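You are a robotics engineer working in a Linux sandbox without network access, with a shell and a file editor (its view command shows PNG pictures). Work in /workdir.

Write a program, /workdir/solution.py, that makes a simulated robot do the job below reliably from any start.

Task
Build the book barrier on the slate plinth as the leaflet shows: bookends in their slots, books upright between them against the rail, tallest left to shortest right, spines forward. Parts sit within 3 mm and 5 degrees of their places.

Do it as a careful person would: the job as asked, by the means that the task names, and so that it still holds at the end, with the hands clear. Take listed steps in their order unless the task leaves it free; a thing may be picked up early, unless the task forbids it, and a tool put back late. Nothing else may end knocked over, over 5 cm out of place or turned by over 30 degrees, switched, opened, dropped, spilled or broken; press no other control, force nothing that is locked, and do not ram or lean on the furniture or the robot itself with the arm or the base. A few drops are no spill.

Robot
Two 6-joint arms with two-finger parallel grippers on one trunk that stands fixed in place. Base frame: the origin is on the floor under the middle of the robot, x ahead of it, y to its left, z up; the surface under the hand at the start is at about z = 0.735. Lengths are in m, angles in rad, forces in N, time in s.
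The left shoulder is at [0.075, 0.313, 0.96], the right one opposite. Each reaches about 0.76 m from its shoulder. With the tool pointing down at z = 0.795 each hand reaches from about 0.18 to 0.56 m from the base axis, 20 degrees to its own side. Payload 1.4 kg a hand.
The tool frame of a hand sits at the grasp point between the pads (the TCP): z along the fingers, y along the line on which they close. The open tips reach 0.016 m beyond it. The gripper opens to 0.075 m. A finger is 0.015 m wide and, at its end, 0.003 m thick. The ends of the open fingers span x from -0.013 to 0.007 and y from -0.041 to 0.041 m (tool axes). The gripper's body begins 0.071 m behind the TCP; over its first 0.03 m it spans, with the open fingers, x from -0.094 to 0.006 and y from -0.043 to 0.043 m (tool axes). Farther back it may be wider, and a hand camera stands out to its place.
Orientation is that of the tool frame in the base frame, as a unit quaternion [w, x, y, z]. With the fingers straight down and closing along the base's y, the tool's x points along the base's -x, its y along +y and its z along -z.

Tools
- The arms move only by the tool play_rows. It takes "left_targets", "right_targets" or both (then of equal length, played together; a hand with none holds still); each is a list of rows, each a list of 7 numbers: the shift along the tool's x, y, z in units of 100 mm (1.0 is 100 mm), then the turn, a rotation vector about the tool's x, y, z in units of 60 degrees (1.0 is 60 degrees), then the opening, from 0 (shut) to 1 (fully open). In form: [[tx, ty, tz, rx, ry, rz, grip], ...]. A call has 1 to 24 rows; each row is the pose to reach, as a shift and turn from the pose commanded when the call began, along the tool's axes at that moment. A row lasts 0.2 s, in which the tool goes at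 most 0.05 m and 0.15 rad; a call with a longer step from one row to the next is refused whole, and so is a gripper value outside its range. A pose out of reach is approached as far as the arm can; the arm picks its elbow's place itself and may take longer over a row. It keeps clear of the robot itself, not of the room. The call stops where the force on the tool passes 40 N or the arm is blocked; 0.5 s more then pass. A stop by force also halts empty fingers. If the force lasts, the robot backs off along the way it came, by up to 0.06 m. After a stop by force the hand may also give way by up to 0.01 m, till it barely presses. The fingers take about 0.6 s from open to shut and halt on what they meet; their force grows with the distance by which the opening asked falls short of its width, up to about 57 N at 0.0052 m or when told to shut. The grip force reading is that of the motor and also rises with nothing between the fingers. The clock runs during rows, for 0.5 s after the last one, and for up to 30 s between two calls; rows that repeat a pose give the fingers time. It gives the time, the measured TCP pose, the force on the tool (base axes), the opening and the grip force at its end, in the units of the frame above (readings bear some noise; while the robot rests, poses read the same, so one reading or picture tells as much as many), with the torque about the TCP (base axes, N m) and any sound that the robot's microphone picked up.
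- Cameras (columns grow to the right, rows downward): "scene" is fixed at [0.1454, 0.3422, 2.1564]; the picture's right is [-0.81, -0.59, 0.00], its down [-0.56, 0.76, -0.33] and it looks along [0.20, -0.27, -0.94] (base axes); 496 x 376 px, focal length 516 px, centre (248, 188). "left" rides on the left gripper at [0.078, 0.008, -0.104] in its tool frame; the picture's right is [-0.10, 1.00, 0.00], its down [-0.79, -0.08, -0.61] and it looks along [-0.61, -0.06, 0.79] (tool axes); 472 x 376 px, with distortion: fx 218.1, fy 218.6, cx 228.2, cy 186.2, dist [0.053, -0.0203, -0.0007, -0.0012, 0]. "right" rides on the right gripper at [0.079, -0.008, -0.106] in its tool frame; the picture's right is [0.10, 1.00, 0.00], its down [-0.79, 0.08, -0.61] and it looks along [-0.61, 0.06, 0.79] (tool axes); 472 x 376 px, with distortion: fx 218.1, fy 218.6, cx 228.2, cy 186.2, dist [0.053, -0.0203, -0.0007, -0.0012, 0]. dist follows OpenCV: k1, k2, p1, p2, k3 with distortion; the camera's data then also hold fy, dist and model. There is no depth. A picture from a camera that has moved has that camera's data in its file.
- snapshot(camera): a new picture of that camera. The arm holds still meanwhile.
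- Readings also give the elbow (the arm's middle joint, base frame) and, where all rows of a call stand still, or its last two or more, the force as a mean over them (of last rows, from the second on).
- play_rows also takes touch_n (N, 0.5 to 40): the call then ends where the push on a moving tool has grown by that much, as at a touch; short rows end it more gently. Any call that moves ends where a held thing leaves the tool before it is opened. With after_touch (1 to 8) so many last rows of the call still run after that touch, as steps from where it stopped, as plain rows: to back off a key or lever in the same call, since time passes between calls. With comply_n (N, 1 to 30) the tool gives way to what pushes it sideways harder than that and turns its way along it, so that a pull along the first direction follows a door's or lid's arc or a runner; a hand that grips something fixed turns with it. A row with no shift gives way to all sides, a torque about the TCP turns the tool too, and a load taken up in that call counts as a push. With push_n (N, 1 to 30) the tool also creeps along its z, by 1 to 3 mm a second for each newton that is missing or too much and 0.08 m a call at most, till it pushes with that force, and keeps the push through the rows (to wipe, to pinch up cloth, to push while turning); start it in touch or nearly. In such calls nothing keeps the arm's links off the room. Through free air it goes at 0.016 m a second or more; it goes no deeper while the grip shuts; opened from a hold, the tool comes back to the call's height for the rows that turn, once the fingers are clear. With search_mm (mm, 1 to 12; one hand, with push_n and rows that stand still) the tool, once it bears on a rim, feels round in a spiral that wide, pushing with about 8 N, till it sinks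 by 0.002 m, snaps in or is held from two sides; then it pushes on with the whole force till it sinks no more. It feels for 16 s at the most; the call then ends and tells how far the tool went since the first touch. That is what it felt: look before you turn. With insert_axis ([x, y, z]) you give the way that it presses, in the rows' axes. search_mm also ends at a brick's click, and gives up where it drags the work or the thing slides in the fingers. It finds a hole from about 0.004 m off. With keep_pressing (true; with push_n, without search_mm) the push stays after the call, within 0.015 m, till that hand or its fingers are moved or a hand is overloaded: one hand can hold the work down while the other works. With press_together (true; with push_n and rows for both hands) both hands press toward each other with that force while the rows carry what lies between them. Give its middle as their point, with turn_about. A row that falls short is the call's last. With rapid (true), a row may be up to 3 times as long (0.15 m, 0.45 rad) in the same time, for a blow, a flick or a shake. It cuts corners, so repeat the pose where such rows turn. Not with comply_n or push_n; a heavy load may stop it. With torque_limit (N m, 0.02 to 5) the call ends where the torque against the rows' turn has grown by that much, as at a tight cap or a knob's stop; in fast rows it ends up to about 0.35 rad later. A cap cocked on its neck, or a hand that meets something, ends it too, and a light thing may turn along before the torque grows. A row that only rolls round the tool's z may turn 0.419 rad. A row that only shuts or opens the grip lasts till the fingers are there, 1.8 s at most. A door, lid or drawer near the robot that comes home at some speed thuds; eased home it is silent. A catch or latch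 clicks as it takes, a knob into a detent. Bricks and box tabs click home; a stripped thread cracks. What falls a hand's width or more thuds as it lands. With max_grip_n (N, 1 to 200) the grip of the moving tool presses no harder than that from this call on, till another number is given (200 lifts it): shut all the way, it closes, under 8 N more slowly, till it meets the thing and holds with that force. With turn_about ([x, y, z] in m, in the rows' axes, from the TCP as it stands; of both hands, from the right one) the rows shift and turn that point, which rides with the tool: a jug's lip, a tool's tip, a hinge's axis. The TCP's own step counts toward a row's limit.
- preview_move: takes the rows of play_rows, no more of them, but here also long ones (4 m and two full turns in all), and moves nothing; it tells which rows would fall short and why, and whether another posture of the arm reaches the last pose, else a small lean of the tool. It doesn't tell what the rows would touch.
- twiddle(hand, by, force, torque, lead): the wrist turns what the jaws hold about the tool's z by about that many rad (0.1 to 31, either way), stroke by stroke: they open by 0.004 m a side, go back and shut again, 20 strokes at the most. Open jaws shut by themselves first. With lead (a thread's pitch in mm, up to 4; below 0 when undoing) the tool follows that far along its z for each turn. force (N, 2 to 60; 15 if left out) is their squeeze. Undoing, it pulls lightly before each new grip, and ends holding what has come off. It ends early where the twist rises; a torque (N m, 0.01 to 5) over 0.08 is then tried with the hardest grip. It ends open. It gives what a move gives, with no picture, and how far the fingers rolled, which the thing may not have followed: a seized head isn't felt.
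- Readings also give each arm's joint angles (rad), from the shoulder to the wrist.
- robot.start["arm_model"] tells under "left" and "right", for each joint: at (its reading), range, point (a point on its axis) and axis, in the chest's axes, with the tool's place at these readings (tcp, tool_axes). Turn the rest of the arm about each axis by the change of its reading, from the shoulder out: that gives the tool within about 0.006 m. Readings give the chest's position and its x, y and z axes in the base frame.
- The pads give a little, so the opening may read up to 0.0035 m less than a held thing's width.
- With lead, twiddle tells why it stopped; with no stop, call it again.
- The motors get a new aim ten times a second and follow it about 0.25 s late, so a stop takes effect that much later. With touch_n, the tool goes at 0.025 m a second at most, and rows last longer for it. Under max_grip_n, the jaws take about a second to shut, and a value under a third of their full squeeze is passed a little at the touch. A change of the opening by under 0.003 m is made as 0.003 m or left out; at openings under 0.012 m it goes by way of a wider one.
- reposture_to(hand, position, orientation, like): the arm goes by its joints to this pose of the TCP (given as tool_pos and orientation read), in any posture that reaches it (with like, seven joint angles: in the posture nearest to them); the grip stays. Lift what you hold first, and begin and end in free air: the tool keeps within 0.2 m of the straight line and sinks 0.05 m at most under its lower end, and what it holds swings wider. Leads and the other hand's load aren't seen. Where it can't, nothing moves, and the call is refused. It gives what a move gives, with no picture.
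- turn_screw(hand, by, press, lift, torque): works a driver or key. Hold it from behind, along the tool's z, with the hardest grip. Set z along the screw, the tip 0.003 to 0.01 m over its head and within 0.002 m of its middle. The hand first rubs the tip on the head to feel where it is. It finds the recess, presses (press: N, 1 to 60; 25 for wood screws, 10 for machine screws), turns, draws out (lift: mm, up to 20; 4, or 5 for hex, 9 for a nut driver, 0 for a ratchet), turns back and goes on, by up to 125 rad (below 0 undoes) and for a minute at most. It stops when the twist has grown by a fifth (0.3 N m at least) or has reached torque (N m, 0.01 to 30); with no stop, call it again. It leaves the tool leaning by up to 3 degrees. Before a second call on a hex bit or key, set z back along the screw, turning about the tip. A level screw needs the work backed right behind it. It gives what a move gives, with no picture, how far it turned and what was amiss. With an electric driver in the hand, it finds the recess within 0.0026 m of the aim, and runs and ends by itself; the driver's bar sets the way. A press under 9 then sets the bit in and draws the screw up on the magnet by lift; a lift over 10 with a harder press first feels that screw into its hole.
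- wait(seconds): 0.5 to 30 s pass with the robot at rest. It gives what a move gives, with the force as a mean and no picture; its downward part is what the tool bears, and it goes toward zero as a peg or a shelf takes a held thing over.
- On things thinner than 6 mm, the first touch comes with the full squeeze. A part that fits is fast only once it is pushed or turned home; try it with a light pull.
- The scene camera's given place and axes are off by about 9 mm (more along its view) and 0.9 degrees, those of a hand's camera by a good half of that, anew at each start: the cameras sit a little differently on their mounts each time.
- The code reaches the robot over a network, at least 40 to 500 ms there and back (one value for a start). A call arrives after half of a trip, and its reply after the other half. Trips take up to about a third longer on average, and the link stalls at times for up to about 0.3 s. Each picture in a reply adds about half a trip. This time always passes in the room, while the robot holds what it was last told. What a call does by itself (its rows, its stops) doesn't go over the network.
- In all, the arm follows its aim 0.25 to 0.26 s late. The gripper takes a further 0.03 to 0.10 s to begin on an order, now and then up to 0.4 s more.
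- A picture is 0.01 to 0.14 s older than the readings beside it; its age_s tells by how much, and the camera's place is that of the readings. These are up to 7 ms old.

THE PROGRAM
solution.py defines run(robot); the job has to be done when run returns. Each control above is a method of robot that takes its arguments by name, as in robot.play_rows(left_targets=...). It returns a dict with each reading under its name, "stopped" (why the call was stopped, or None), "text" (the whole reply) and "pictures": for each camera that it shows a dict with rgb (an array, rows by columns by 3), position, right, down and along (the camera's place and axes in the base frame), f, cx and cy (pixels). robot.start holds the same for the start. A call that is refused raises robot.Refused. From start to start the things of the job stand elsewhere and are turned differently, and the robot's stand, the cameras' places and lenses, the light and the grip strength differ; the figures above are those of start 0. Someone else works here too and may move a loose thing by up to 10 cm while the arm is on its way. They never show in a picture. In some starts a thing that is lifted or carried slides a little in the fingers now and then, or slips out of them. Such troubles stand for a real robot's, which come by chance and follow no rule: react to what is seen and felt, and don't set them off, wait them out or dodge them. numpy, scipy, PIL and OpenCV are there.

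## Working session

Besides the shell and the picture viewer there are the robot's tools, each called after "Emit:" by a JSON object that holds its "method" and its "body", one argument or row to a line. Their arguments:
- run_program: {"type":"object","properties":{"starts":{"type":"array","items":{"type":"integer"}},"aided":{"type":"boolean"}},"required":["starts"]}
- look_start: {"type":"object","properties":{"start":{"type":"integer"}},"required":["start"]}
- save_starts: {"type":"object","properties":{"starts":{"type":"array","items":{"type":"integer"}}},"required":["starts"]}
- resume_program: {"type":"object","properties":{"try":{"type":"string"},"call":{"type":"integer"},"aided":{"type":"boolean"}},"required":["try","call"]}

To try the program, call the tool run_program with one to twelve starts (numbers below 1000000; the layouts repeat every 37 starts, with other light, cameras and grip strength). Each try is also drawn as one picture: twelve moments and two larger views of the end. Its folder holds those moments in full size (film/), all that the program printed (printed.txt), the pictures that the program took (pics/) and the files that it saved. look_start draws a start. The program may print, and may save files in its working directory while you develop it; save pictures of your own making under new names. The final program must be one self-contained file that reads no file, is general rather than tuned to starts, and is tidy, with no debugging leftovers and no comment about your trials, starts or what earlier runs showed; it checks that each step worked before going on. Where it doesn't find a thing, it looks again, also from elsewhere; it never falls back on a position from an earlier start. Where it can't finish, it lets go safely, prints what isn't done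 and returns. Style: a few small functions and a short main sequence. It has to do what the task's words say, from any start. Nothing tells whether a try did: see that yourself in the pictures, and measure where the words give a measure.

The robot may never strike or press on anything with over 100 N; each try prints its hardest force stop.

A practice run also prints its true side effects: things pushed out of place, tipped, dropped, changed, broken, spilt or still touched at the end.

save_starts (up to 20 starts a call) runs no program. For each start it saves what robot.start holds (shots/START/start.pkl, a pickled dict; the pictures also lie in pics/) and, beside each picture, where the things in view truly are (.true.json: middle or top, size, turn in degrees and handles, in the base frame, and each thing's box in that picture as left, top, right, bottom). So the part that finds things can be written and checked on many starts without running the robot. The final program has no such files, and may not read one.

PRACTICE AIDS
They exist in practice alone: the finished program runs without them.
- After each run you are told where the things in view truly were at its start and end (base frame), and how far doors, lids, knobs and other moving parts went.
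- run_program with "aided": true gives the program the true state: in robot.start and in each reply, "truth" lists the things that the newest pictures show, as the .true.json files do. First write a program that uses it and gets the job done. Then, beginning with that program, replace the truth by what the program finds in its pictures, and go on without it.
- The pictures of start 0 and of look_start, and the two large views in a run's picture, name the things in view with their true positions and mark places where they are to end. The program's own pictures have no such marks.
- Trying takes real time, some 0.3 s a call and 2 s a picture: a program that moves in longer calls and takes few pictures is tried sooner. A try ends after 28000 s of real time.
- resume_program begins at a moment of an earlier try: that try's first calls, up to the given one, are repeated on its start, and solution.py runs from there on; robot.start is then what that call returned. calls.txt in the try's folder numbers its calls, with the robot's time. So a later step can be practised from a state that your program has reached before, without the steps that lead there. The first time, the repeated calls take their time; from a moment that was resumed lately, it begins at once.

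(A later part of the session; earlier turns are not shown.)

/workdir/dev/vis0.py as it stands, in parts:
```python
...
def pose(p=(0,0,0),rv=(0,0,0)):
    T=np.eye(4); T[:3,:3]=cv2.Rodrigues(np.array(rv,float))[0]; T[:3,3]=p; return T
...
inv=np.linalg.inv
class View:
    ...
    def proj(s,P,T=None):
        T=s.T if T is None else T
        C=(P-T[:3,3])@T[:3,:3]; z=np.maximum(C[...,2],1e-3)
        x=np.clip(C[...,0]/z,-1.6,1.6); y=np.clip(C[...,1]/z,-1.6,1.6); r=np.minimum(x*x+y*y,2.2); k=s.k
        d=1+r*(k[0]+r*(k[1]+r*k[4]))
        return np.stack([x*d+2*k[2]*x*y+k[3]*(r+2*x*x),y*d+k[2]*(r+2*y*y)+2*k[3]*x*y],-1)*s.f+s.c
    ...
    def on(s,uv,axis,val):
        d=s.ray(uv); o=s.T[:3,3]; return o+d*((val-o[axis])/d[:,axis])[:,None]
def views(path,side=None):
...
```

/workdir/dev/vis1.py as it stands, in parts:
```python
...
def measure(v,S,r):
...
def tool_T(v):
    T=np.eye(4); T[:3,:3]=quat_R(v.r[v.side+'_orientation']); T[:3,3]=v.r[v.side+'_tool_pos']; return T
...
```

```bash
cd /workdir; ls; ls dev runs; cat dev/base.py; cat dev/vis0.py
```

```text
dev
pics
runs
shots
solution.py
start0
view
dev:
ba.py
base.py
e1.py
kin.py
mm.py
mont.py
overview.py
vis0.py
vis1.py

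runs:
002_start1
004_start0
005_start0
006_start0
007_start0
008_start1
008_start10
008_start13
008_start2
008_start22
008_start27
008_start3
008_start32
008_start5
008_start6
008_start8
008_start9
import numpy as np, cv2, pickle, time, os, sys
from scipy.spatial.transform import Rotation as Rot
np.set_printoptions(precision=4,suppress=True,linewidth=200)
def quat_R(q): return Rot.from_quat([q[1],q[2],q[3],q[0]]).as_matrix()
DOWN=np.diag([-1.,1.,-1.])
def ori(pitch=0,yaw=0,roll=0):
    return Rot.from_euler('z',yaw,degrees=True).as_matrix()@Rot.from_euler('x',roll,degrees=True).as_matrix()@Rot.from_euler('y',-pitch,degrees=True).as_matrix()@DOWN
exec(open('/workdir/dev/kin.py').read())
class Logged:
    def __init__(s,robot):
        s.robot=robot; s.start=robot.start; s.Refused=robot.Refused; s.f=open('log.pkl','wb'); s.n=0
        pickle.dump(('start',{},robot.start),s.f)
    def note(s,**kw): pickle.dump(('note',kw,None),s.f); s.f.flush()
    def __getattr__(s,name):
        def call(**kw):
            r=getattr(s.robot,name)(**kw); s.n+=1
            pickle.dump((name,kw,r),s.f); s.f.flush()
            return r
        return call
def load(path):
    out=[]
    with open(path+'/log.pkl','rb') as f:
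        while True:
            try: out.append(pickle.load(f))
            except Exception: return out
class Arm:
    def __init__(s,robot,side):
        s.robot=robot; s.side=side; s.r=robot.start; s.K=Kin(robot.start,side)
        s.p=np.array(s.r[side+'_tool_pos']); s.R=quat_R(s.r[side+'_orientation']); s.g=1.0
    def pos(s): return np.array(s.r[s.side+'_tool_pos'])
    def rot(s): return quat_R(s.r[s.side+'_orientation'])
    def q(s): return np.array(s.r[s.side+'_joint angles'])[[0,1,3,4,5,6]]
    def move(s,p=None,R=None,g=None,step=0.04,hold=0,**kw):
        p=s.p if p is None else np.array(p,float); R=s.R if R is None else R; g=s.g if g is None else g
        d=s.R.T@(p-s.p); rv=Rot.from_matrix(s.R.T@R).as_rotvec()
        n=max(1,int(np.ceil(max(np.linalg.norm(d)/step,np.linalg.norm(rv)/0.14))))
        q=s.q()
        for k in range(1,n+1):
            q,m=s.K.ik(s.p+s.R@d*k/n,s.R@Rot.from_rotvec(rv*k/n).as_matrix(),q)
            if m<0.01: print('UNREACHABLE',p,q,m); return None
        rows=[[*(d*k/n*10),*(rv*k/n/(np.pi/3)),g] for k in range(1,n+1)]
        rows+=[rows[-1]]*hold
        s.r=s.robot.play_rows(**{s.side+'_targets':[[float(x) for x in r] for r in rows]},**kw)
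        s.p,s.R,s.g=p,R,g
        s.robot.note(side=s.side,p=p,R=R,q=q)
        print(s.side,'cmd',p,'err mm',np.round((s.pos()-p)*1000,1),'dq mrad',np.round((s.q()-q)*1000),'F',s.r[s.side+'_contact_force'],'g',s.r[s.side+'_grip_width'],s.r['stopped'] or '', 'REACH' if 'reach' in s.r['text'] else '')
        return s.r
    def snap(s): return s.robot.snapshot(camera=s.side)
from scipy.spatial import ConvexHull
from scipy.optimize import least_squares
def pose(p=(0,0,0),rv=(0,0,0)):
    T=np.eye(4); T[:3,:3]=cv2.Rodrigues(np.array(rv,float))[0]; T[:3,3]=p; return T
def app(T,P): return P@T[:3,:3].T+T[:3,3]
inv=np.linalg.inv
class View:
    def __init__(s,pic):
        s.rgb=pic['rgb']; s.img=cv2.GaussianBlur(pic["rgb"].astype(np.float32),(0,0),0.6)
        s.f=np.array([pic['f'],pic.get('fy',pic['f'])]); s.c=np.array([pic['cx'],pic['cy']])-0.5; s.k=np.array(pic.get('dist',[0]*5))
        s.T0=np.eye(4); s.T0[:3,:3]=Rot.from_matrix(np.array([pic['right'],pic['down'],pic['along']]).T).as_matrix(); s.T0[:3,3]=pic['position']
        s.T=s.T0.copy(); s.mask=np.ones(s.rgb.shape[:2],np.uint8)
    def proj(s,P,T=None):
        T=s.T if T is None else T
        C=(P-T[:3,3])@T[:3,:3]; z=np.maximum(C[...,2],1e-3)
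        x=np.clip(C[...,0]/z,-1.6,1.6); y=np.clip(C[...,1]/z,-1.6,1.6); r=np.minimum(x*x+y*y,2.2); k=s.k
        d=1+r*(k[0]+r*(k[1]+r*k[4]))
        return np.stack([x*d+2*k[2]*x*y+k[3]*(r+2*x*x),y*d+k[2]*(r+2*y*y)+2*k[3]*x*y],-1)*s.f+s.c
    def ray(s,uv):
        K=np.array([[s.f[0],0,s.c[0]],[0,s.f[1],s.c[1]],[0,0,1]])
        xy=cv2.undistortPointsIter(np.array(uv,float).reshape(-1,1,2),K,s.k,None,None,(3,30,1e-8)).reshape(-1,2)
        return np.c_[xy,np.ones(len(xy))]@s.T[:3,:3].T
    def on(s,uv,axis,val):
        d=s.ray(uv); o=s.T[:3,3]; return o+d*((val-o[axis])/d[:,axis])[:,None]
def views(path,side=None):
    out=[]; log=load(path); last=log[0][2]
    for n,kw,r in log[1:]:
        if r is None: continue
        if n=='snapshot':
            c=kw['camera']
            if side in (None,c):
                v=View(r['pictures'][c]); v.side=c; v.r=r if 'left_tool_pos' in r else last; out.append(v)
        if 'left_tool_pos' in r: last=r
    return out
```

```bash
cd /workdir; cat dev/kin.py; cat dev/vis1.py; cat dev/mm.py
```

```text
class Kin:
    def __init__(s, start, side):
        m=start['arm_model'][side]; idx=[0,1,3,4,5,6]
        c=np.array(start['chest position'])
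        s.at=np.array(m['at'])[idx]; s.range=np.array(m['range'])[idx]
        s.point=np.array(m['point'])[idx]+c; a=np.array(m['axis'])[idx]; s.axis=a/np.linalg.norm(a,axis=1)[:,None]
        s.tcp=np.array(m['tcp'])+c; s.R0=Rot.from_matrix(np.array(m['tool_axes']).T).as_matrix()
    def fk(s,q,jac=False):
        R=np.eye(3); t=np.zeros(3); ax=[];pt=[]
        for i in range(6):
            ax.append(R@s.axis[i]); pt.append(R@s.point[i]+t)
            Ri=cv2.Rodrigues(s.axis[i]*(q[i]-s.at[i]))[0]
            t=t+R@(s.point[i]-Ri@s.point[i]); R=R@Ri
        p=R@s.tcp+t
        if jac:
            ax=np.array(ax); pt=np.array(pt)
            return p,R@s.R0,np.vstack([np.cross(ax,p-pt).T,ax.T]),pt
        return p,R@s.R0
    def ik(s,p,R,q=None):
        q=s.at.copy() if q is None else np.array(q,float)
        for _ in range(60):
            p0,R0,J,_=s.fk(q,True)
            e=np.r_[p-p0,0.3*cv2.Rodrigues(R@R0.T)[0].ravel()]; J=J*np.array([1,1,1,.3,.3,.3])[:,None]
            if np.linalg.norm(e)<1e-5: break
            dq=np.linalg.solve(J.T@J+1e-4*np.eye(6),J.T@e)
            q=q+dq*min(1,0.4/np.abs(dq).max())
            q[2]=max(q[2],-0.3)
        margin=np.minimum(q-s.range[:,0],s.range[:,1]-q).min()
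        return q,(margin if np.linalg.norm(e)<1e-3 else -9)
def box(x0,x1,y0,y1,z0,z1): return np.array([(x,y,z) for x in (x0,x1) for y in (y0,y1) for z in (z0,z1)],float)
class Shape:
    def __init__(s,solids,marks=()):
        s.hulls=[]; E=[]
        for c in solids:
            h=ConvexHull(c); s.hulls.append(np.unique(np.round(h.equations,7),axis=0))
            seen=[]
            for i,nb in enumerate(h.neighbors):
                for j in nb:
                    if j>i and h.equations[i,:3]@h.equations[j,:3]<0.999:
                        a,b=np.intersect1d(h.simplices[i],h.simplices[j]); seen.append((a,b,[c[a],c[b],h.equations[i,:3],h.equations[j,:3]]))
            E+=[e for a,b,e in sorted(seen,key=lambda t:t[:2])]
        for m in marks: E+=[[m[i-1],m[i],(0,0,1),(0,0,1)] for i in range(len(m))]
        s.edges=np.array(E,float)
class Thing:
    def __init__(s,name,shape,T): s.name=name; s.shape=shape; s.T=T
def hidden(eye,P,things):
    out=np.zeros(len(P),bool)
    for t in things:
        Ti=inv(t.T); o=app(Ti,eye); d=app(Ti,P)-o
        far=1-0.004/np.linalg.norm(d,axis=1)
        for h in t.shape.hulls:
            den=d@h[:,:3].T; den=np.where(np.abs(den)<1e-9,1e-9,den); k=-(h[:,:3]@o+h[:,3]+0.0002)/den
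            out|=np.maximum(np.where(den<0,k,0).max(1),0)<np.minimum(np.where(den>0,k,9).min(1),far)
    return out
def samples(v,things,step=6):
    eye=v.T[:3,3]; rows=[]
    for ti,t in enumerate(things):
        o=app(inv(t.T),eye)
        for ei,(a,b,n1,n2) in enumerate(t.shape.edges):
            if max((o-a)@n1,(o-a)@n2)<=0: continue
            u=np.linspace(0,1,25); uv=v.proj(app(t.T,a+u[:,None]*(b-a)))
            L=np.r_[0,np.cumsum(np.linalg.norm(np.diff(uv,axis=0),axis=1))]
            n=int((L[-1]-3)//step)
            if n<1: continue
            f=np.interp((np.arange(n)-(n-1)/2)*step+L[-1]/2,L,u)
            loc=a+f[:,None]*(b-a); d=(b-a)/np.linalg.norm(b-a)
            rows.append(np.c_[np.full(n,ti),np.full(n,ei),f,loc,app(t.T,loc),np.tile(t.T[:3,:3]@d,(n,1))])
    S=np.vstack(rows); P=S[:,6:9]; uv=v.proj(P); h,w=v.mask.shape
    ok=(uv[:,0]>4)&(uv[:,0]<w-5)&(uv[:,1]>4)&(uv[:,1]<h-5)&((P-eye)@v.T[:3,2]>0.03)
    S,P,uv=S[ok],P[ok],uv[ok]
    ok=(v.mask[uv[:,1].round().astype(int),uv[:,0].round().astype(int)]>0)&~hidden(eye,P,things)
    S,P,uv=S[ok],P[ok],uv[ok]
    tg=v.proj(P+1e-4*S[:,9:12])-uv; tg/=np.linalg.norm(tg,axis=1)[:,None]+1e-12
    return dict(thing=S[:,0].astype(int),edge=S[:,1].astype(int),f=S[:,2],loc=S[:,3:6],uv=uv,n=np.c_[-tg[:,1],tg[:,0]])
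def measure(v,S,r):
    uv,n=S['uv'],S['n']; tg=np.c_[n[:,1],-n[:,0]]
    s=np.arange(-r-1.5,r+1.51,0.5); prof=0
    for a in (-3,-1.5,0,1.5,3):
        m=(uv[:,None]+a*tg[:,None]+s[None,:,None]*n[:,None]).astype(np.float32)
        prof=prof+cv2.remap(v.img,m,None,cv2.INTER_LINEAR,borderMode=cv2.BORDER_REPLICATE)/5
    g=np.linalg.norm(prof[:,4:]-prof[:,:-4],axis=2); s=s[2:-2]
    peak=(g[:,1:-1]>g[:,:-2])&(g[:,1:-1]>=g[:,2:])
    sc=peak*np.sqrt(g[:,1:-1])*np.exp(-0.5*(s[1:-1]/(0.8*r))**2); k=sc.argmax(1)+1; i=np.arange(len(k))
    a,b,c=g[i,k-1],g[i,k],g[i,k+1]
    off=s[k]+0.25*(a-c)/np.minimum(a-2*b+c,-1e-6)
    S=dict(S); S['hit']=uv+off[:,None]*n; S['g']=b*(sc.max(1)>0); S['off']=off
    S['w']=np.clip((S['g']-5)/10,0,1)
    return S
def edge_maps(v):
    if not hasattr(v,'maps'):
        gx=cv2.Sobel(v.img,-1,1,0)/4; gy=cv2.Sobel(v.img,-1,0,1)/4; M=[]
        for a in np.arange(12)*np.pi/12:
            k=np.zeros((15,15),np.float32)
            for u in np.linspace(-6,6,49): k[int(round(7+u*np.cos(a))),int(round(7-u*np.sin(a)))]+=1/49
            g=np.linalg.norm(cv2.filter2D(gx*float(np.cos(a))+gy*float(np.sin(a)),-1,k),axis=2)
            g=np.clip((g-4)/16,0,1)**0.7; g=g-0.7*cv2.blur(g,(15,15))
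            M.append(cv2.GaussianBlur(g*v.mask,(0,0),1.0))
        v.maps=np.array(M)
    return v.maps
def coarse(v,things,deg=6,top=4):
    S=samples(v,things,9); P=np.array([app(things[t].T,l) for t,l in zip(S['thing'],S['loc'])])
    o=np.round(np.arctan2(S['n'][:,1],S['n'][:,0])/np.pi*12).astype(int)%12; M=edge_maps(v); h,w=v.mask.shape
    def at(rv): return v.T@pose(rv=np.radians(rv))
    g=np.arange(-deg,deg+.01,0.5); C=np.array([(a,b,c) for a in g for b in g for c in np.arange(-deg,deg+.01,1.0)])
    uv=S['uv']; J=np.array([(v.proj(P,at(e))-v.proj(P,at(-e)))/2 for e in np.eye(3)])
    U=np.round(uv+np.einsum('ck,knd->cnd',C,J)).astype(int)
    sc=M[o,np.clip(U[...,1],0,h-1),np.clip(U[...,0],0,w-1)].mean(1); out=[]
    for _ in range(top):
        k=sc.argmax(); out.append(at(C[k])); sc[np.abs(C-C[k]).max(1)<1.6]=-9
    return out
def jac(v,P,n):
    uv=v.proj(P); return uv,np.stack([((v.proj(P+1e-5*e)-uv)*n).sum(1)/1e-5 for e in np.eye(3)],1)
def fit_cam(v,things,radii=(6,4,3,2,1.5),sig=(0.015,0.08)):
    Tp=v.T0
    for r in radii:
        S=measure(v,samples(v,things),r); P=np.array([app(things[t].T,l) for t,l in zip(S['thing'],S['loc'])])
        for it in range(4):
            uv,G=jac(v,P,S['n']); e=((S['hit']-uv)*S['n']).sum(1); c=v.T[:3,3]
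            J=-np.c_[G,np.cross(P-c,G)]; w=S['w']/(1+(e/(0.3*r))**2)**2/0.5**2
            pr=np.repeat(1/np.array(sig)**2,3); d0=np.r_[Tp[:3,3]-c,cv2.Rodrigues(Tp[:3,:3]@v.T[:3,:3].T)[0].ravel()]
            H=J.T@(J*w[:,None])+np.diag(pr); d=np.linalg.solve(H,J.T@(w*e)+pr*d0)
            T=v.T.copy(); T[:3,3]+=d[:3]; T[:3,:3]=pose(rv=d[3:])[:3,:3]@T[:3,:3]; v.T=T
    v.S=S; v.e=e; v.cov=inv(H)
    return (S['w']*np.exp(-(e/0.7)**2)).mean()
def draw(v,things,s=3,gamma=0.6):
    im=cv2.resize((255*(v.rgb[:,:,::-1]/255.)**gamma).astype(np.uint8),None,fx=s,fy=s,interpolation=cv2.INTER_CUBIC)
    S=measure(v,samples(v,things),2)
    for uv,n,w,off in zip(S['uv'],S['n'],S['w'],S['off']):
        t=np.array([n[1],-n[0]])*1.2; a=((uv-t+.5)*s-.5)*16; b=((uv+t+.5)*s-.5)*16
        cv2.line(im,tuple(a.astype(int)),tuple(b.astype(int)),(0,255,0) if w>0.3 and abs(off)<0.7 else (0,0,255),1,cv2.LINE_AA,4)
    return im[::-1,::-1].copy()
BOOKS=dict(black=(.030,.186),white=(.026,.178),green=(.028,.170),yellow=(.024,.162),blue=(.027,.154),pink=(.024,.146),brown=(.026,.138),orange=(.025,.130))
G0=dict(zt=.024,xr=.054,si=.110,so=.128,xf=-.0507,xb=.0387,yr=.145,xk=.066,zr=.052,px=.066,py=.146,bd=.056,bt=.018,bf=.02,btf=.013,bb=.045)
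def plinth_shape(g):
    zt=g['zt']
    marks=[[(g['xf'],k*g['si'],zt),(g['xf'],k*g['so'],zt),(g['xb'],k*g['so'],zt),(g['xb'],k*g['si'],zt)] for k in (1,-1)]
    return Shape([box(-g['px'],g['px'],-g['py'],g['py'],0,zt),box(g['xr'],g['xk'],-g['yr'],g['yr'],zt,g['zr'])],marks)
def end_shape(g):
    return Shape([np.array([(x,y,z) for y in (-g['bt']/2,g['bt']/2) for x,z in ((-g['bb'],0),(g['bb'],0),(g['bb'],.165),(g['btf'],.165),(-g['bb'],g['bf']))])])
def world(g,dx=0,dy=0):
    W=[Thing('plinth',plinth_shape(g),pose((.43+dx,.014+dy,.744))),Thing('board',Shape([box(-.155,.155,-.42,.42,-.009,0)]),pose((.505+dx,.014+dy,.744)))]
    at=dict(black=(.437,-.249),white=(.437,.338),green=(.437,-.371),yellow=(.437,.216),blue=(.425,.399),pink=(.425,-.31),brown=(.425,.277),orange=(.425,-.188))
    for k,(t,h) in BOOKS.items(): W.append(Thing(k,Shape([box(-g['bd'],g['bd'],-t/2,t/2,0,h)]),pose((at[k][0]+dx,at[k][1]+dy,.744))))
    for k,y in (('endL',.284),('endR',-.256)): W.append(Thing(k,end_shape(g),pose((.6+dx,y+dy,.744))))
    return W
def tool_T(v):
    T=np.eye(4); T[:3,:3]=quat_R(v.r[v.side+'_orientation']); T[:3,3]=v.r[v.side+'_tool_pos']; return T
def hand_mask(v,M=None,grow=8):
    M=inv(tool_T(v))@v.T0 if M is None else M; w=v.r[v.side+'_grip_width']/2; m=np.ones_like(v.mask)
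    parts=[np.array([(.004,k*w,.016),(-.008,k*w,.016),(.004,k*(w+.004),.016),(.006,k*(w+.016),-.06),(.006,k*w,-.06),(-.06,k*w,-.06),(-.06,k*(w+.03),-.06),(-.02,k*(w+.016),-.08)]) for k in (1,-1)]+[box(-.09,.006,-.045,.045,-.1,-.06)]
    for c in parts: cv2.fillConvexPoly(m,cv2.convexHull(v.proj(c,M).round().astype(np.int32)),0)
    v.mask=cv2.erode(m,np.ones((2*grow+1,2*grow+1),np.uint8))
import numpy as np, cv2, sys
out=sys.argv[1]; ncol=int(sys.argv[2]); sc=float(sys.argv[3]); rot=int(sys.argv[4])
ims=[]
for f in sys.argv[5:]:
    im=cv2.imread(f)
    if rot: im=im[::-1,::-1].copy()
    im=cv2.resize(im,None,fx=sc,fy=sc,interpolation=cv2.INTER_CUBIC if sc>=1 else cv2.INTER_AREA)
    if ims and im.shape!=ims[0].shape: im=cv2.resize(im,ims[0].shape[1::-1])
    cv2.putText(im,f.split('/')[-1][:-4],(5,15),0,0.5,(0,255,255),1)
    ims.append(im)
while len(ims)%ncol: ims.append(np.zeros_like(ims[0]))
cv2.imwrite(out,np.vstack([np.hstack(ims[i:i+ncol]) for i in range(0,len(ims),ncol)]))
```

```bash
cd /workdir; ls runs/008_start1 runs/008_start1/pics | head -60; python dev/mm.py view/a.png 4 1.0 1 $(ls runs/008_start1/pics/*left.png | tail -8); cat solution.py
```

```text
runs/008_start1:
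calls.txt
film
film.png
log.pkl
pics
printed.txt
solution.py

runs/008_start1/pics:
000_left.json
000_left.png
000_right.json
000_right.png
000_scene.json
000_scene.png
002_left.json
002_left.png
004_left.json
004_left.png
007_left.json
007_left.png
009_left.json
009_left.png
012_left.json
012_left.png
015_left.json
015_left.png
017_left.json
017_left.png
019_left.json
019_left.png
022_right.json
022_right.png
024_right.json
024_right.png
027_right.json
027_right.png
029_right.json
029_right.png
032_right.json
032_right.png
034_right.json
034_right.png
037_right.json
037_right.png
039_right.json
039_right.png
exec(open('/workdir/dev/base.py').read())
def run(robot):
    robot=Logged(robot)
    L=Arm(robot,'left'); R=Arm(robot,'right')
    def v(a,p,o,**k):
        if a.move(p,o,hold=2,**k): a.snap()
    for a,sg in ((L,1),(R,-1)):
        v(a,[0.33,sg*0.36,1.02],ori(15),g=1)
        v(a,[0.42,sg*0.26,1.02],ori(18),g=0.2)
        v(a,[0.36,sg*0.10,1.0],ori(12),g=0.2)
        v(a,[0.40,sg*0.04,0.99],ori(20),g=1)
        v(a,[0.30,sg*0.22,0.97],ori(40),g=0.2)
        v(a,[0.40,sg*0.33,1.12],ori(70),g=1)
        v(a,None,None,g=0.6)
        v(a,None,None,g=0.2)
```

View /workdir/view/a.png

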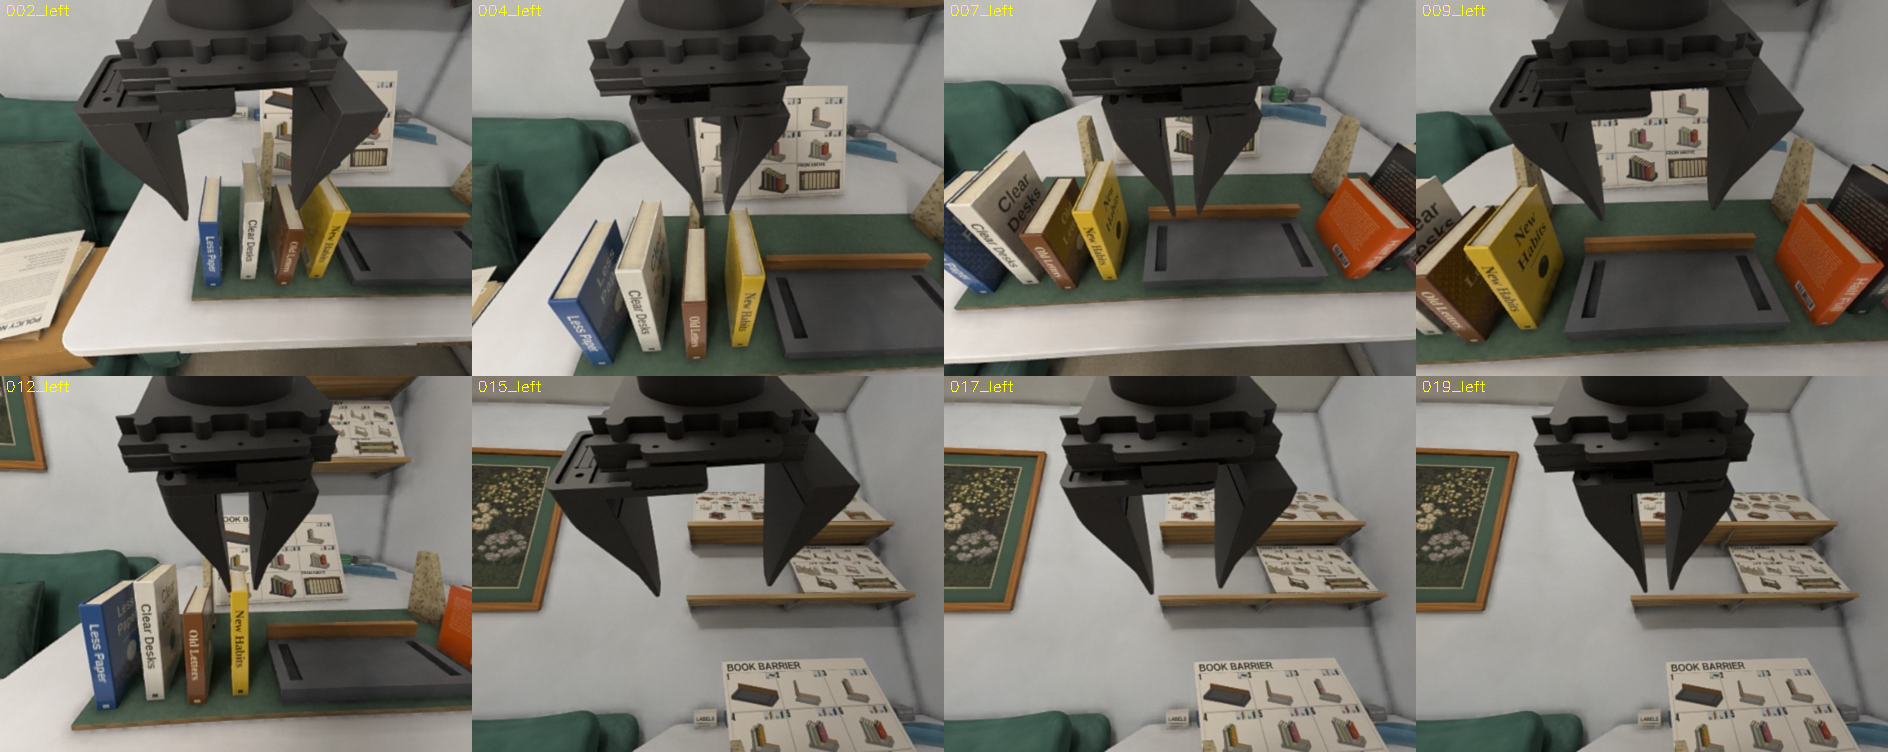

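```bash
cd /workdir; cat > dev/t1.py <<'E'
exec(open('/workdir/dev/base.py').read()); exec(open('/workdir/dev/vis0.py').read()); exec(open('/workdir/dev/vis1.py').read())
V=views('runs/008_start1')
ims=[]
for i in (5,13):
    v=V[i]; im=(255*(v.rgb[140:,40:440,::-1]/255.)**0.5).astype(np.uint8)
    im=cv2.resize(im,None,fx=3,fy=3,interpolation=cv2.INTER_CUBIC)
    for x in range(40,440,20): cv2.putText(im,str(x),((x-40)*3,10),0,0.35,(0,255,255),1); cv2.line(im,((x-40)*3+1,12),((x-40)*3+1,20),(0,255,255))
    for y in range(160,376,20): cv2.putText(im,str(y),(0,(y-140)*3),0,0.35,(0,255,255),1); cv2.line(im,(24,(y-140)*3+1),(32,(y-140)*3+1),(0,255,255))
    ims.append(im)
    print(v.r[v.side+'_grip_width'], inv(tool_T(v))@v.T0, v.f, v.c, v.k)
cv2.imwrite('view/a.png',np.vstack(ims))
E
python dev/t1.py
```

```text
0.075 [[-0.0966 -0.7863 -0.6102  0.0803]
 [ 0.9953 -0.0764 -0.0591  0.0074]
 [-0.0001 -0.6131  0.79   -0.1067]
 [ 0.      0.      0.      1.    ]] [218.1 218.6] [227.7 185.7] [ 0.053  -0.0203 -0.0007 -0.0012  0.    ]
0.075 [[ 0.0979 -0.7863 -0.61    0.0797]
 [ 0.9952  0.0773  0.0601 -0.0075]
 [-0.0001 -0.6129  0.7901 -0.1062]
 [ 0.      0.      0.      1.    ]] [218.1 218.6] [227.7 185.7] [ 0.053  -0.0203 -0.0007 -0.0012  0.    ]
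```

View /workdir/view/a.png

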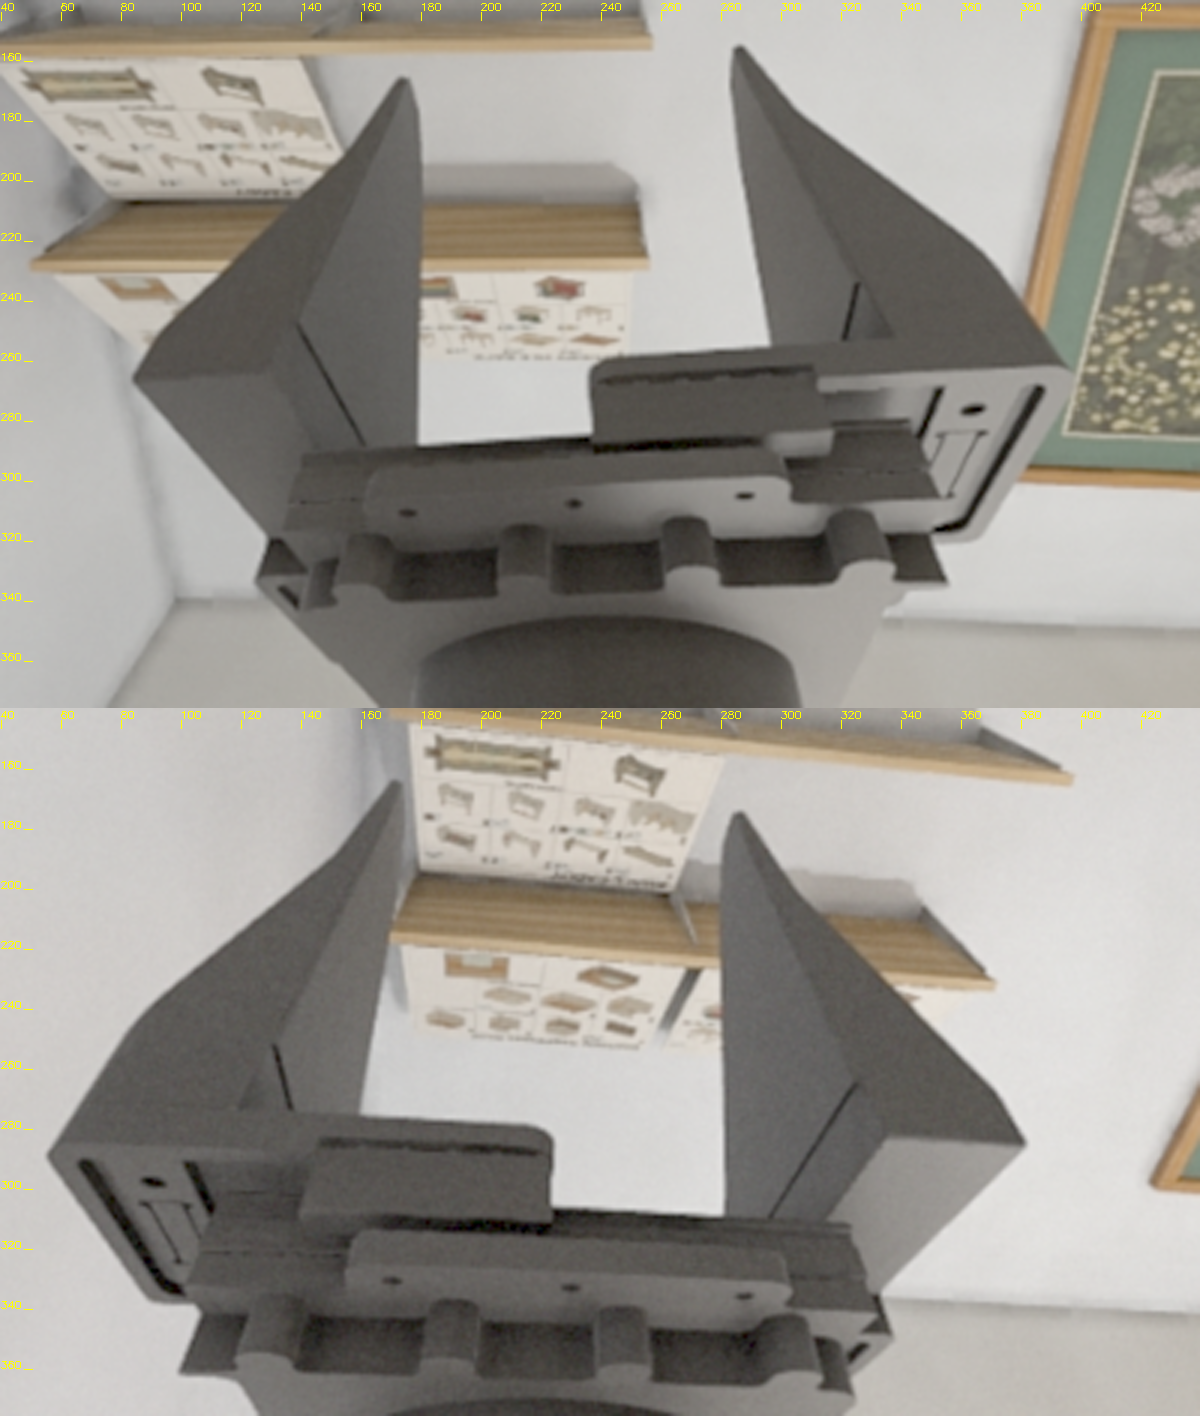

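```bash
cd /workdir; cat > dev/fing.py <<'E'
exec(open('/workdir/dev/base.py').read()); exec(open('/workdir/dev/vis0.py').read()); exec(open('/workdir/dev/vis1.py').read())
import glob
from scipy.sparse import lil_matrix
runs=sorted(glob.glob('runs/008_start*'))
cams=[]
for r in runs:
    V=views(r)
    for side in ('left','right'):
        vs=[v for v in V if v.side==side][5:8]
        cams.append(dict(run=r,side=side,V=vs,M=inv(tool_T(vs[0]))@vs[0].T0,d=np.zeros(6)))
v=[c for c in cams if c['run'].endswith('start1') and c['side']=='left'][0]['V'][0]; M=inv(tool_T(v))@v.T0
def bp(px,py,axis,val):
    v.T=M; return v.on([[40+px/3-.33,140+py/3-.33]],axis,val)[0]
w=.0375
# part, polarity(sign so that outside is along +n), endpoints
seg=[(-1,bp(419,135,1,-w),bp(418,435,1,-w)),
 (-1,bp(396,88,0,.005),bp(349,165,0,.005)),
 (-1,bp(338,178,0,.005),bp(168,326,0,.015)),
 (-1,bp(160,335,0,.015),bp(138,372,0,.018)),
 (-1,bp(142,390,2,-.06),bp(262,530,2,-.06)),
 (1,bp(734,80,1,w),bp(771,335,1,w)),
 (1,bp(749,52,0,.005),bp(797,112,0,.005)),
 (1,bp(812,126,0,.005),bp(975,247,0,.015)),
 (1,bp(993,265,0,.015),bp(1060,358,0,.018)),
 (1,bp(1068,385,2,-.065),bp(980,530,2,-.065)),
 (1,bp(608,361,2,-.06),bp(765,346,2,-.06)),
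 (0,bp(425,446,2,-.07),bp(585,437,2,-.07)),
 (0,bp(262,590,2,-.09),bp(372,698,2,-.09)),
 (0,bp(882,625,2,-.09),bp(840,698,2,-.09)),
]
part=np.array([s[0] for s in seg]); E=np.array([[s[1],s[2]] for s in seg]); E[:,:,1]-=part[:,None]*w; E0=E.copy()
def camT(c,d=None):
    d=c['d'] if d is None else d
    T=c['M'].copy(); T[:3,3]+=d[:3]; T[:3,:3]=pose(rv=d[3:])[:3,:3]@T[:3,:3]; return T
def pts(E,si,f,c,v):
    P=E[si,0]+f[:,None]*(E[si,1]-E[si,0]); P[:,1]+=part[si]*v.r[v.side+'_grip_width']/2
    if c['side']=='right': P[:,1]*=-1
    return P
N=[14,4,12,4,8,14,4,12,6,8,8,8,6,4]
si=np.repeat(np.arange(len(N)),N); ff=np.concatenate([(np.arange(n)+.5)/n for n in N])
def meas(c,v,r):
    T=camT(c); uv=v.proj(pts(E,si,ff,c,v),T); tg=v.proj(pts(E,si,ff+.01,c,v),T)-uv; tg/=np.linalg.norm(tg,axis=1)[:,None]
    S=measure(v,dict(uv=uv,n=np.c_[-tg[:,1],tg[:,0]]),r)
    S['w']=np.clip((S['g']-25)/30,0,1)*(uv[:,1]<372)
    return S
def align(c):
    best=None
    for v in c['V'][:1]:
        g=v.img.mean(2); gm=np.hypot(cv2.Sobel(g,-1,1,0),cv2.Sobel(g,-1,0,1)); gm=cv2.GaussianBlur(np.minimum(gm,300),(0,0),1.5)
        P=pts(E,si,ff,c,v); rng=np.random.default_rng(0); mu=c['d'].copy(); C=np.diag([.003]*3+[.006]*3)**2
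        uv=v.proj(P,camT(c,mu)); J=np.array([(v.proj(P,camT(c,mu+1e-4*e))-uv)/1e-4 for e in np.eye(6)]); m0=mu.copy()
        for it in range(6):
            D=rng.multivariate_normal(mu,C,3000); U=np.round(uv+np.einsum('ck,knd->cnd',D-m0,J)).astype(int)
            sc=gm[np.clip(U[...,1],0,375),np.clip(U[...,0],0,471)].mean(1); top=D[np.argsort(-sc)[:60]]; mu=top.mean(0); C=np.cov(top.T)*1.5
    c['d']=mu
for c in cams: align(c)
def solve(r,use):
    global E
    nE=E.size; H=np.zeros((nE+6*len(cams),)*2); b=np.zeros(len(H)); es=[]
    for ci,c in enumerate(cams):
        for vi in use:
            v=c['V'][vi]; S=meas(c,v,r); T=camT(c); P=pts(E,si,ff,c,v); uv=v.proj(P,T); n=S['n']
            e=((S['hit']-uv)*n).sum(1); G=np.stack([((v.proj(P+1e-5*k,T)-uv)*n).sum(1)/1e-5 for k in np.eye(3)],1)
            J=np.zeros((len(e),len(H))); J[:,nE+6*ci:nE+6*ci+6]=-np.c_[G,np.cross(P-T[:3,3],G)]
            Gm=G*([1,-1,1] if c['side']=='right' else [1,1,1])
            for k in range(3): J[np.arange(len(e)),si*6+k]=Gm[:,k]*(1-ff); J[np.arange(len(e)),si*6+3+k]=Gm[:,k]*ff
            wt=S['w']/(1+(e/(0.3*r))**2)**2/0.3**2
            H+=J.T@(J*wt[:,None]); b+=J.T@(wt*e); es.append(np.where(S['w']>.3,e,np.nan))
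        p=1/np.array([.003]*3+[.007]*3)**2; i=np.arange(6)+nE+6*ci; H[i,i]+=p; b[i]-=p*c['d']
    p=np.full(E.shape,1/.01**2); E0[[0,5],:,1]=0; p[[0,5],:,1]=1/.00005**2
    i=np.arange(nE); H[i,i]+=p.ravel(); b[i]+=(p*(E0-E)).ravel()
    for s_ in (10,11):
        for k in (0,2):
            J=np.zeros(len(H)); J[s_*6+k]=1; J[s_*6+3+k]=-1; H+=np.outer(J,J)/.00002**2; b-=J*(E[s_,0,k]-E[s_,1,k])/.00002**2
    d=np.linalg.solve(H,b); E=E+d[:nE].reshape(E.shape)
    for ci,c in enumerate(cams): c['d']=c['d']+d[nE+6*ci:nE+6*ci+6]
    es=np.array(es); print(r,np.round(np.nanmedian(np.abs(es),0)[np.cumsum(N)-2],2)); return H
for r in (4,3,2,2): solve(r,[0])
for r in (8,6,5,4,3): solve(r,[0,1])
for r in (5,4,3,2,2,1.5,1.5,1,1): H=solve(r,[0,1,2])
print(np.round(E.reshape(-1,6)*1000,1))
C=inv(H)
for ci,c in enumerate(cams): print(c['run'][-7:],c['side'][0],np.round(c['d'][:3]*1000,1),np.round(np.degrees(c['d'][3:]),2),np.round(camT(c)[:3,3]*1000,1),np.round(Rot.from_matrix(camT(c)[:3,:3]).as_euler('xyz',degrees=True),2))
pickle.dump((part,E,[(c['run'],c['side'],camT(c)) for c in cams]),open('dev/fing.pkl','wb'))
ims=[]
for c in cams[:2]:
    row=[]
    for v in c['V']:
        im=cv2.resize(v.rgb[:,:,::-1],None,fx=2,fy=2); S=meas(c,v,1)
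        for u,w_,o in zip(S['uv'],S['w'],S['off']): cv2.circle(im,tuple(np.round(u*2+.5).astype(int)),2,(0,255,0) if w_>.3 and abs(o)<.4 else (0,0,255),-1)
        row.append(im[280:,100:800])
    ims.append(np.hstack(row))
cv2.imwrite('view/a.png',np.vstack(ims))
E
python dev/fing.py 2>&1 | tail -48
```

```text
3 [1.88 0.07 0.1  2.6  0.16 0.54 0.04 0.04 0.08 0.08 0.06 0.06 0.36  nan]
5 [1.51 0.06 0.08 3.15 0.15 1.06 0.06 0.05 0.09 0.08 0.07 0.06 2.36  nan]
4 [0.33 0.05 0.08 0.17 0.16 1.6  0.08 0.05 0.1  0.12 0.07 0.05 1.15  nan]
3 [0.26 0.06 0.07  nan 0.16 2.15 0.06 0.05 0.09 0.12 0.06 0.04 1.19  nan]
2 [0.78 0.05 0.09 1.37 0.16 1.41 0.06 0.04 0.08 0.09 0.05 0.03 0.13 1.12]
2 [0.13 0.05 0.07 1.08 0.1  0.63 0.06 0.05 0.08 0.09 0.06 0.05 0.02 0.71]
1.5 [0.87 0.06 0.07 0.71 0.12 0.47 0.05 0.05 0.07 0.06 0.06 0.04 0.09 0.87]
1.5 [0.85 0.05 0.07 0.68 0.08 0.34 0.06 0.04 0.08 0.06 0.05 0.04 0.1  1.32]
1 [0.55 0.05 0.08 0.45 0.09 0.47 0.05 0.04 0.08 0.07 0.05 0.04 0.09 1.18]
1 [0.54 0.05 0.07 0.58 0.08 0.6  0.06 0.04 0.07 0.06 0.05 0.05 0.12 1.03]
[[ -7.7  -0.1  13.7 -46.7  -0.1 -40. ]
 [  6.2  -3.   13.8   6.2  -7.5 -11.5]
 [  6.4  -8.4 -14.1   6.6 -23.2 -49.8]
 [ 13.9 -20.6 -65.8  19.2 -18.2 -68.4]
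 [  9.9 -24.6 -61.4 -30.5 -24.9 -61.2]
 [ -0.3   0.1  15.6 -41.6   0.1  -1.9]
 [  5.8   2.8  15.9   5.9   6.8  -6.6]
 [  6.    7.6 -11.3   6.   22.5 -46.8]
 [  4.1  24.8 -52.8   3.8  25.  -67.2]
 [  8.6  25.2 -68.3 -28.4  25.8 -67.8]
 [  6.6 -31.5 -63.2   6.6 -13.  -63.2]
 [ -0.8 -14.6 -69.7  -0.8   2.9 -69.7]
 [ 31.2 -18.7 -95.4  12.3 -27.8 -90. ]
 [ 20.9  27.1 -90.2   3.   26.2 -87.6]]
_start1 l [ 3.5  0.5 -9.1] [0.05 0.45 0.65] [  83.8    7.9 -115.8] [-37.36  -0.09  96.19]
_start1 r [ 7.6 -2.1 -2.7] [ 0.19  0.17 -0.39] [  87.3   -9.7 -108.9] [-37.62  -0.17  83.99]
start10 l [ 1.5  0.8 -7.7] [ 0.39 -0.19  0.11] [  81.8    8.1 -113.9] [-37.93  -0.38  95.57]
start10 r [ 5.2  3.3 -8. ] [-0.15 -0.7  -0.42] [  84.8   -4.3 -113.9] [-38.39   0.02  83.9 ]
start13 l [ 1.3 -0.6 -6.1] [-0.04 -0.04  0.19] [  81.     7.3 -111.5] [-37.8    0.02  95.83]
start13 r [ 2.8  2.  -6.3] [-0.   -0.08  0.  ] [  82.6   -5.9 -112.2] [-37.9   -0.12  84.46]
_start2 l [-7.8  2.6  8.8] [-0.05  0.06  0.02] [ 72.2  10.8 -97. ] [-37.67   0.    95.59]
_start2 r [10.1 -6.6 -6.4] [0.13 0.29 0.11] [  89.9  -14.6 -112.4] [-37.53  -0.12  84.51]
start22 l [-9.4  3.5  8.4] [-0.02  0.35 -0.64] [ 71.2  11.5 -98.1] [-37.47   0.02  95.05]
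start22 r [ 1.7 -3.6  3.9] [-0.1   0.32  0.12] [  81.2  -11.3 -102.3] [-37.45   0.12  84.65]
start27 l [0.6 4.9 1.6] [-0.35 -0.48 -0.41] [  80.9   12.3 -104.8] [-38.27   0.4   95.2 ]
start27 r [-1.3  2.  -1.6] [-0.33 -0.32 -0.41] [  78.5   -5.5 -108.1] [-38.14   0.17  84.02]
_start3 l [ 1.3 -5.3  0.2] [-0.09  0.3   0.07] [  81.4    2.5 -106.4] [-37.41   0.01  95.62]
_start3 r [ 4.8 -5.1 -5.6] [ 0.42  0.13 -0.4 ] [  84.7  -12.8 -111.9] [-37.67  -0.35  83.93]
start32 l [-4.9  5.1  1.4] [ 0.24 -0.31 -0.45] [  75.1   12.  -104.9] [-38.    -0.15  95.04]
start32 r [-4.7 -5.6  5.1] [-0.45 -0.15 -0.61] [  75.1  -13.5 -101.3] [-37.86   0.37  83.71]
_start5 l [-2.9 -4.4  3. ] [ 0.14  0.58 -0.08] [  77.4    2.9 -103.1] [-37.21  -0.26  95.54]
_start5 r [ 6.3 -1.8 -1.1] [ 0.07 -0.01  0.04] [  86.2   -9.6 -107.4] [-37.69  -0.06  84.42]
_start6 l [-1.2 -4.1  2.2] [ 0.36 -0.12  0.05] [  79.1    4.4 -104. ] [-37.86  -0.33  95.61]
_start6 r [-3.7 -3.6  5.9] [-0.42 -0.27  0.18] [  75.9  -11.4 -100.4] [-37.97   0.33  84.61]
_start8 l [1.1 2.1 7.2] [ 0.71 -0.08 -0.05] [ 81.2   9.6 -99.3] [-37.77  -0.58  95.62]
_start8 r [ 0.3 -2.4 -2.5] [ 0.23 -0.25  0.19] [  80.1   -9.5 -108.4] [-37.91  -0.16  84.6 ]
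_start9 l [-8.   1.5  4. ] [-0.04  0.25  0.58] [  72.1    8.7 -101.7] [-37.54   0.05  96.16]
_start9 r [ 0.7 -3.6  6.5] [0.18 0.13 0.19] [  80.6  -11.6 -100. ] [-37.61  -0.15  84.51]
```

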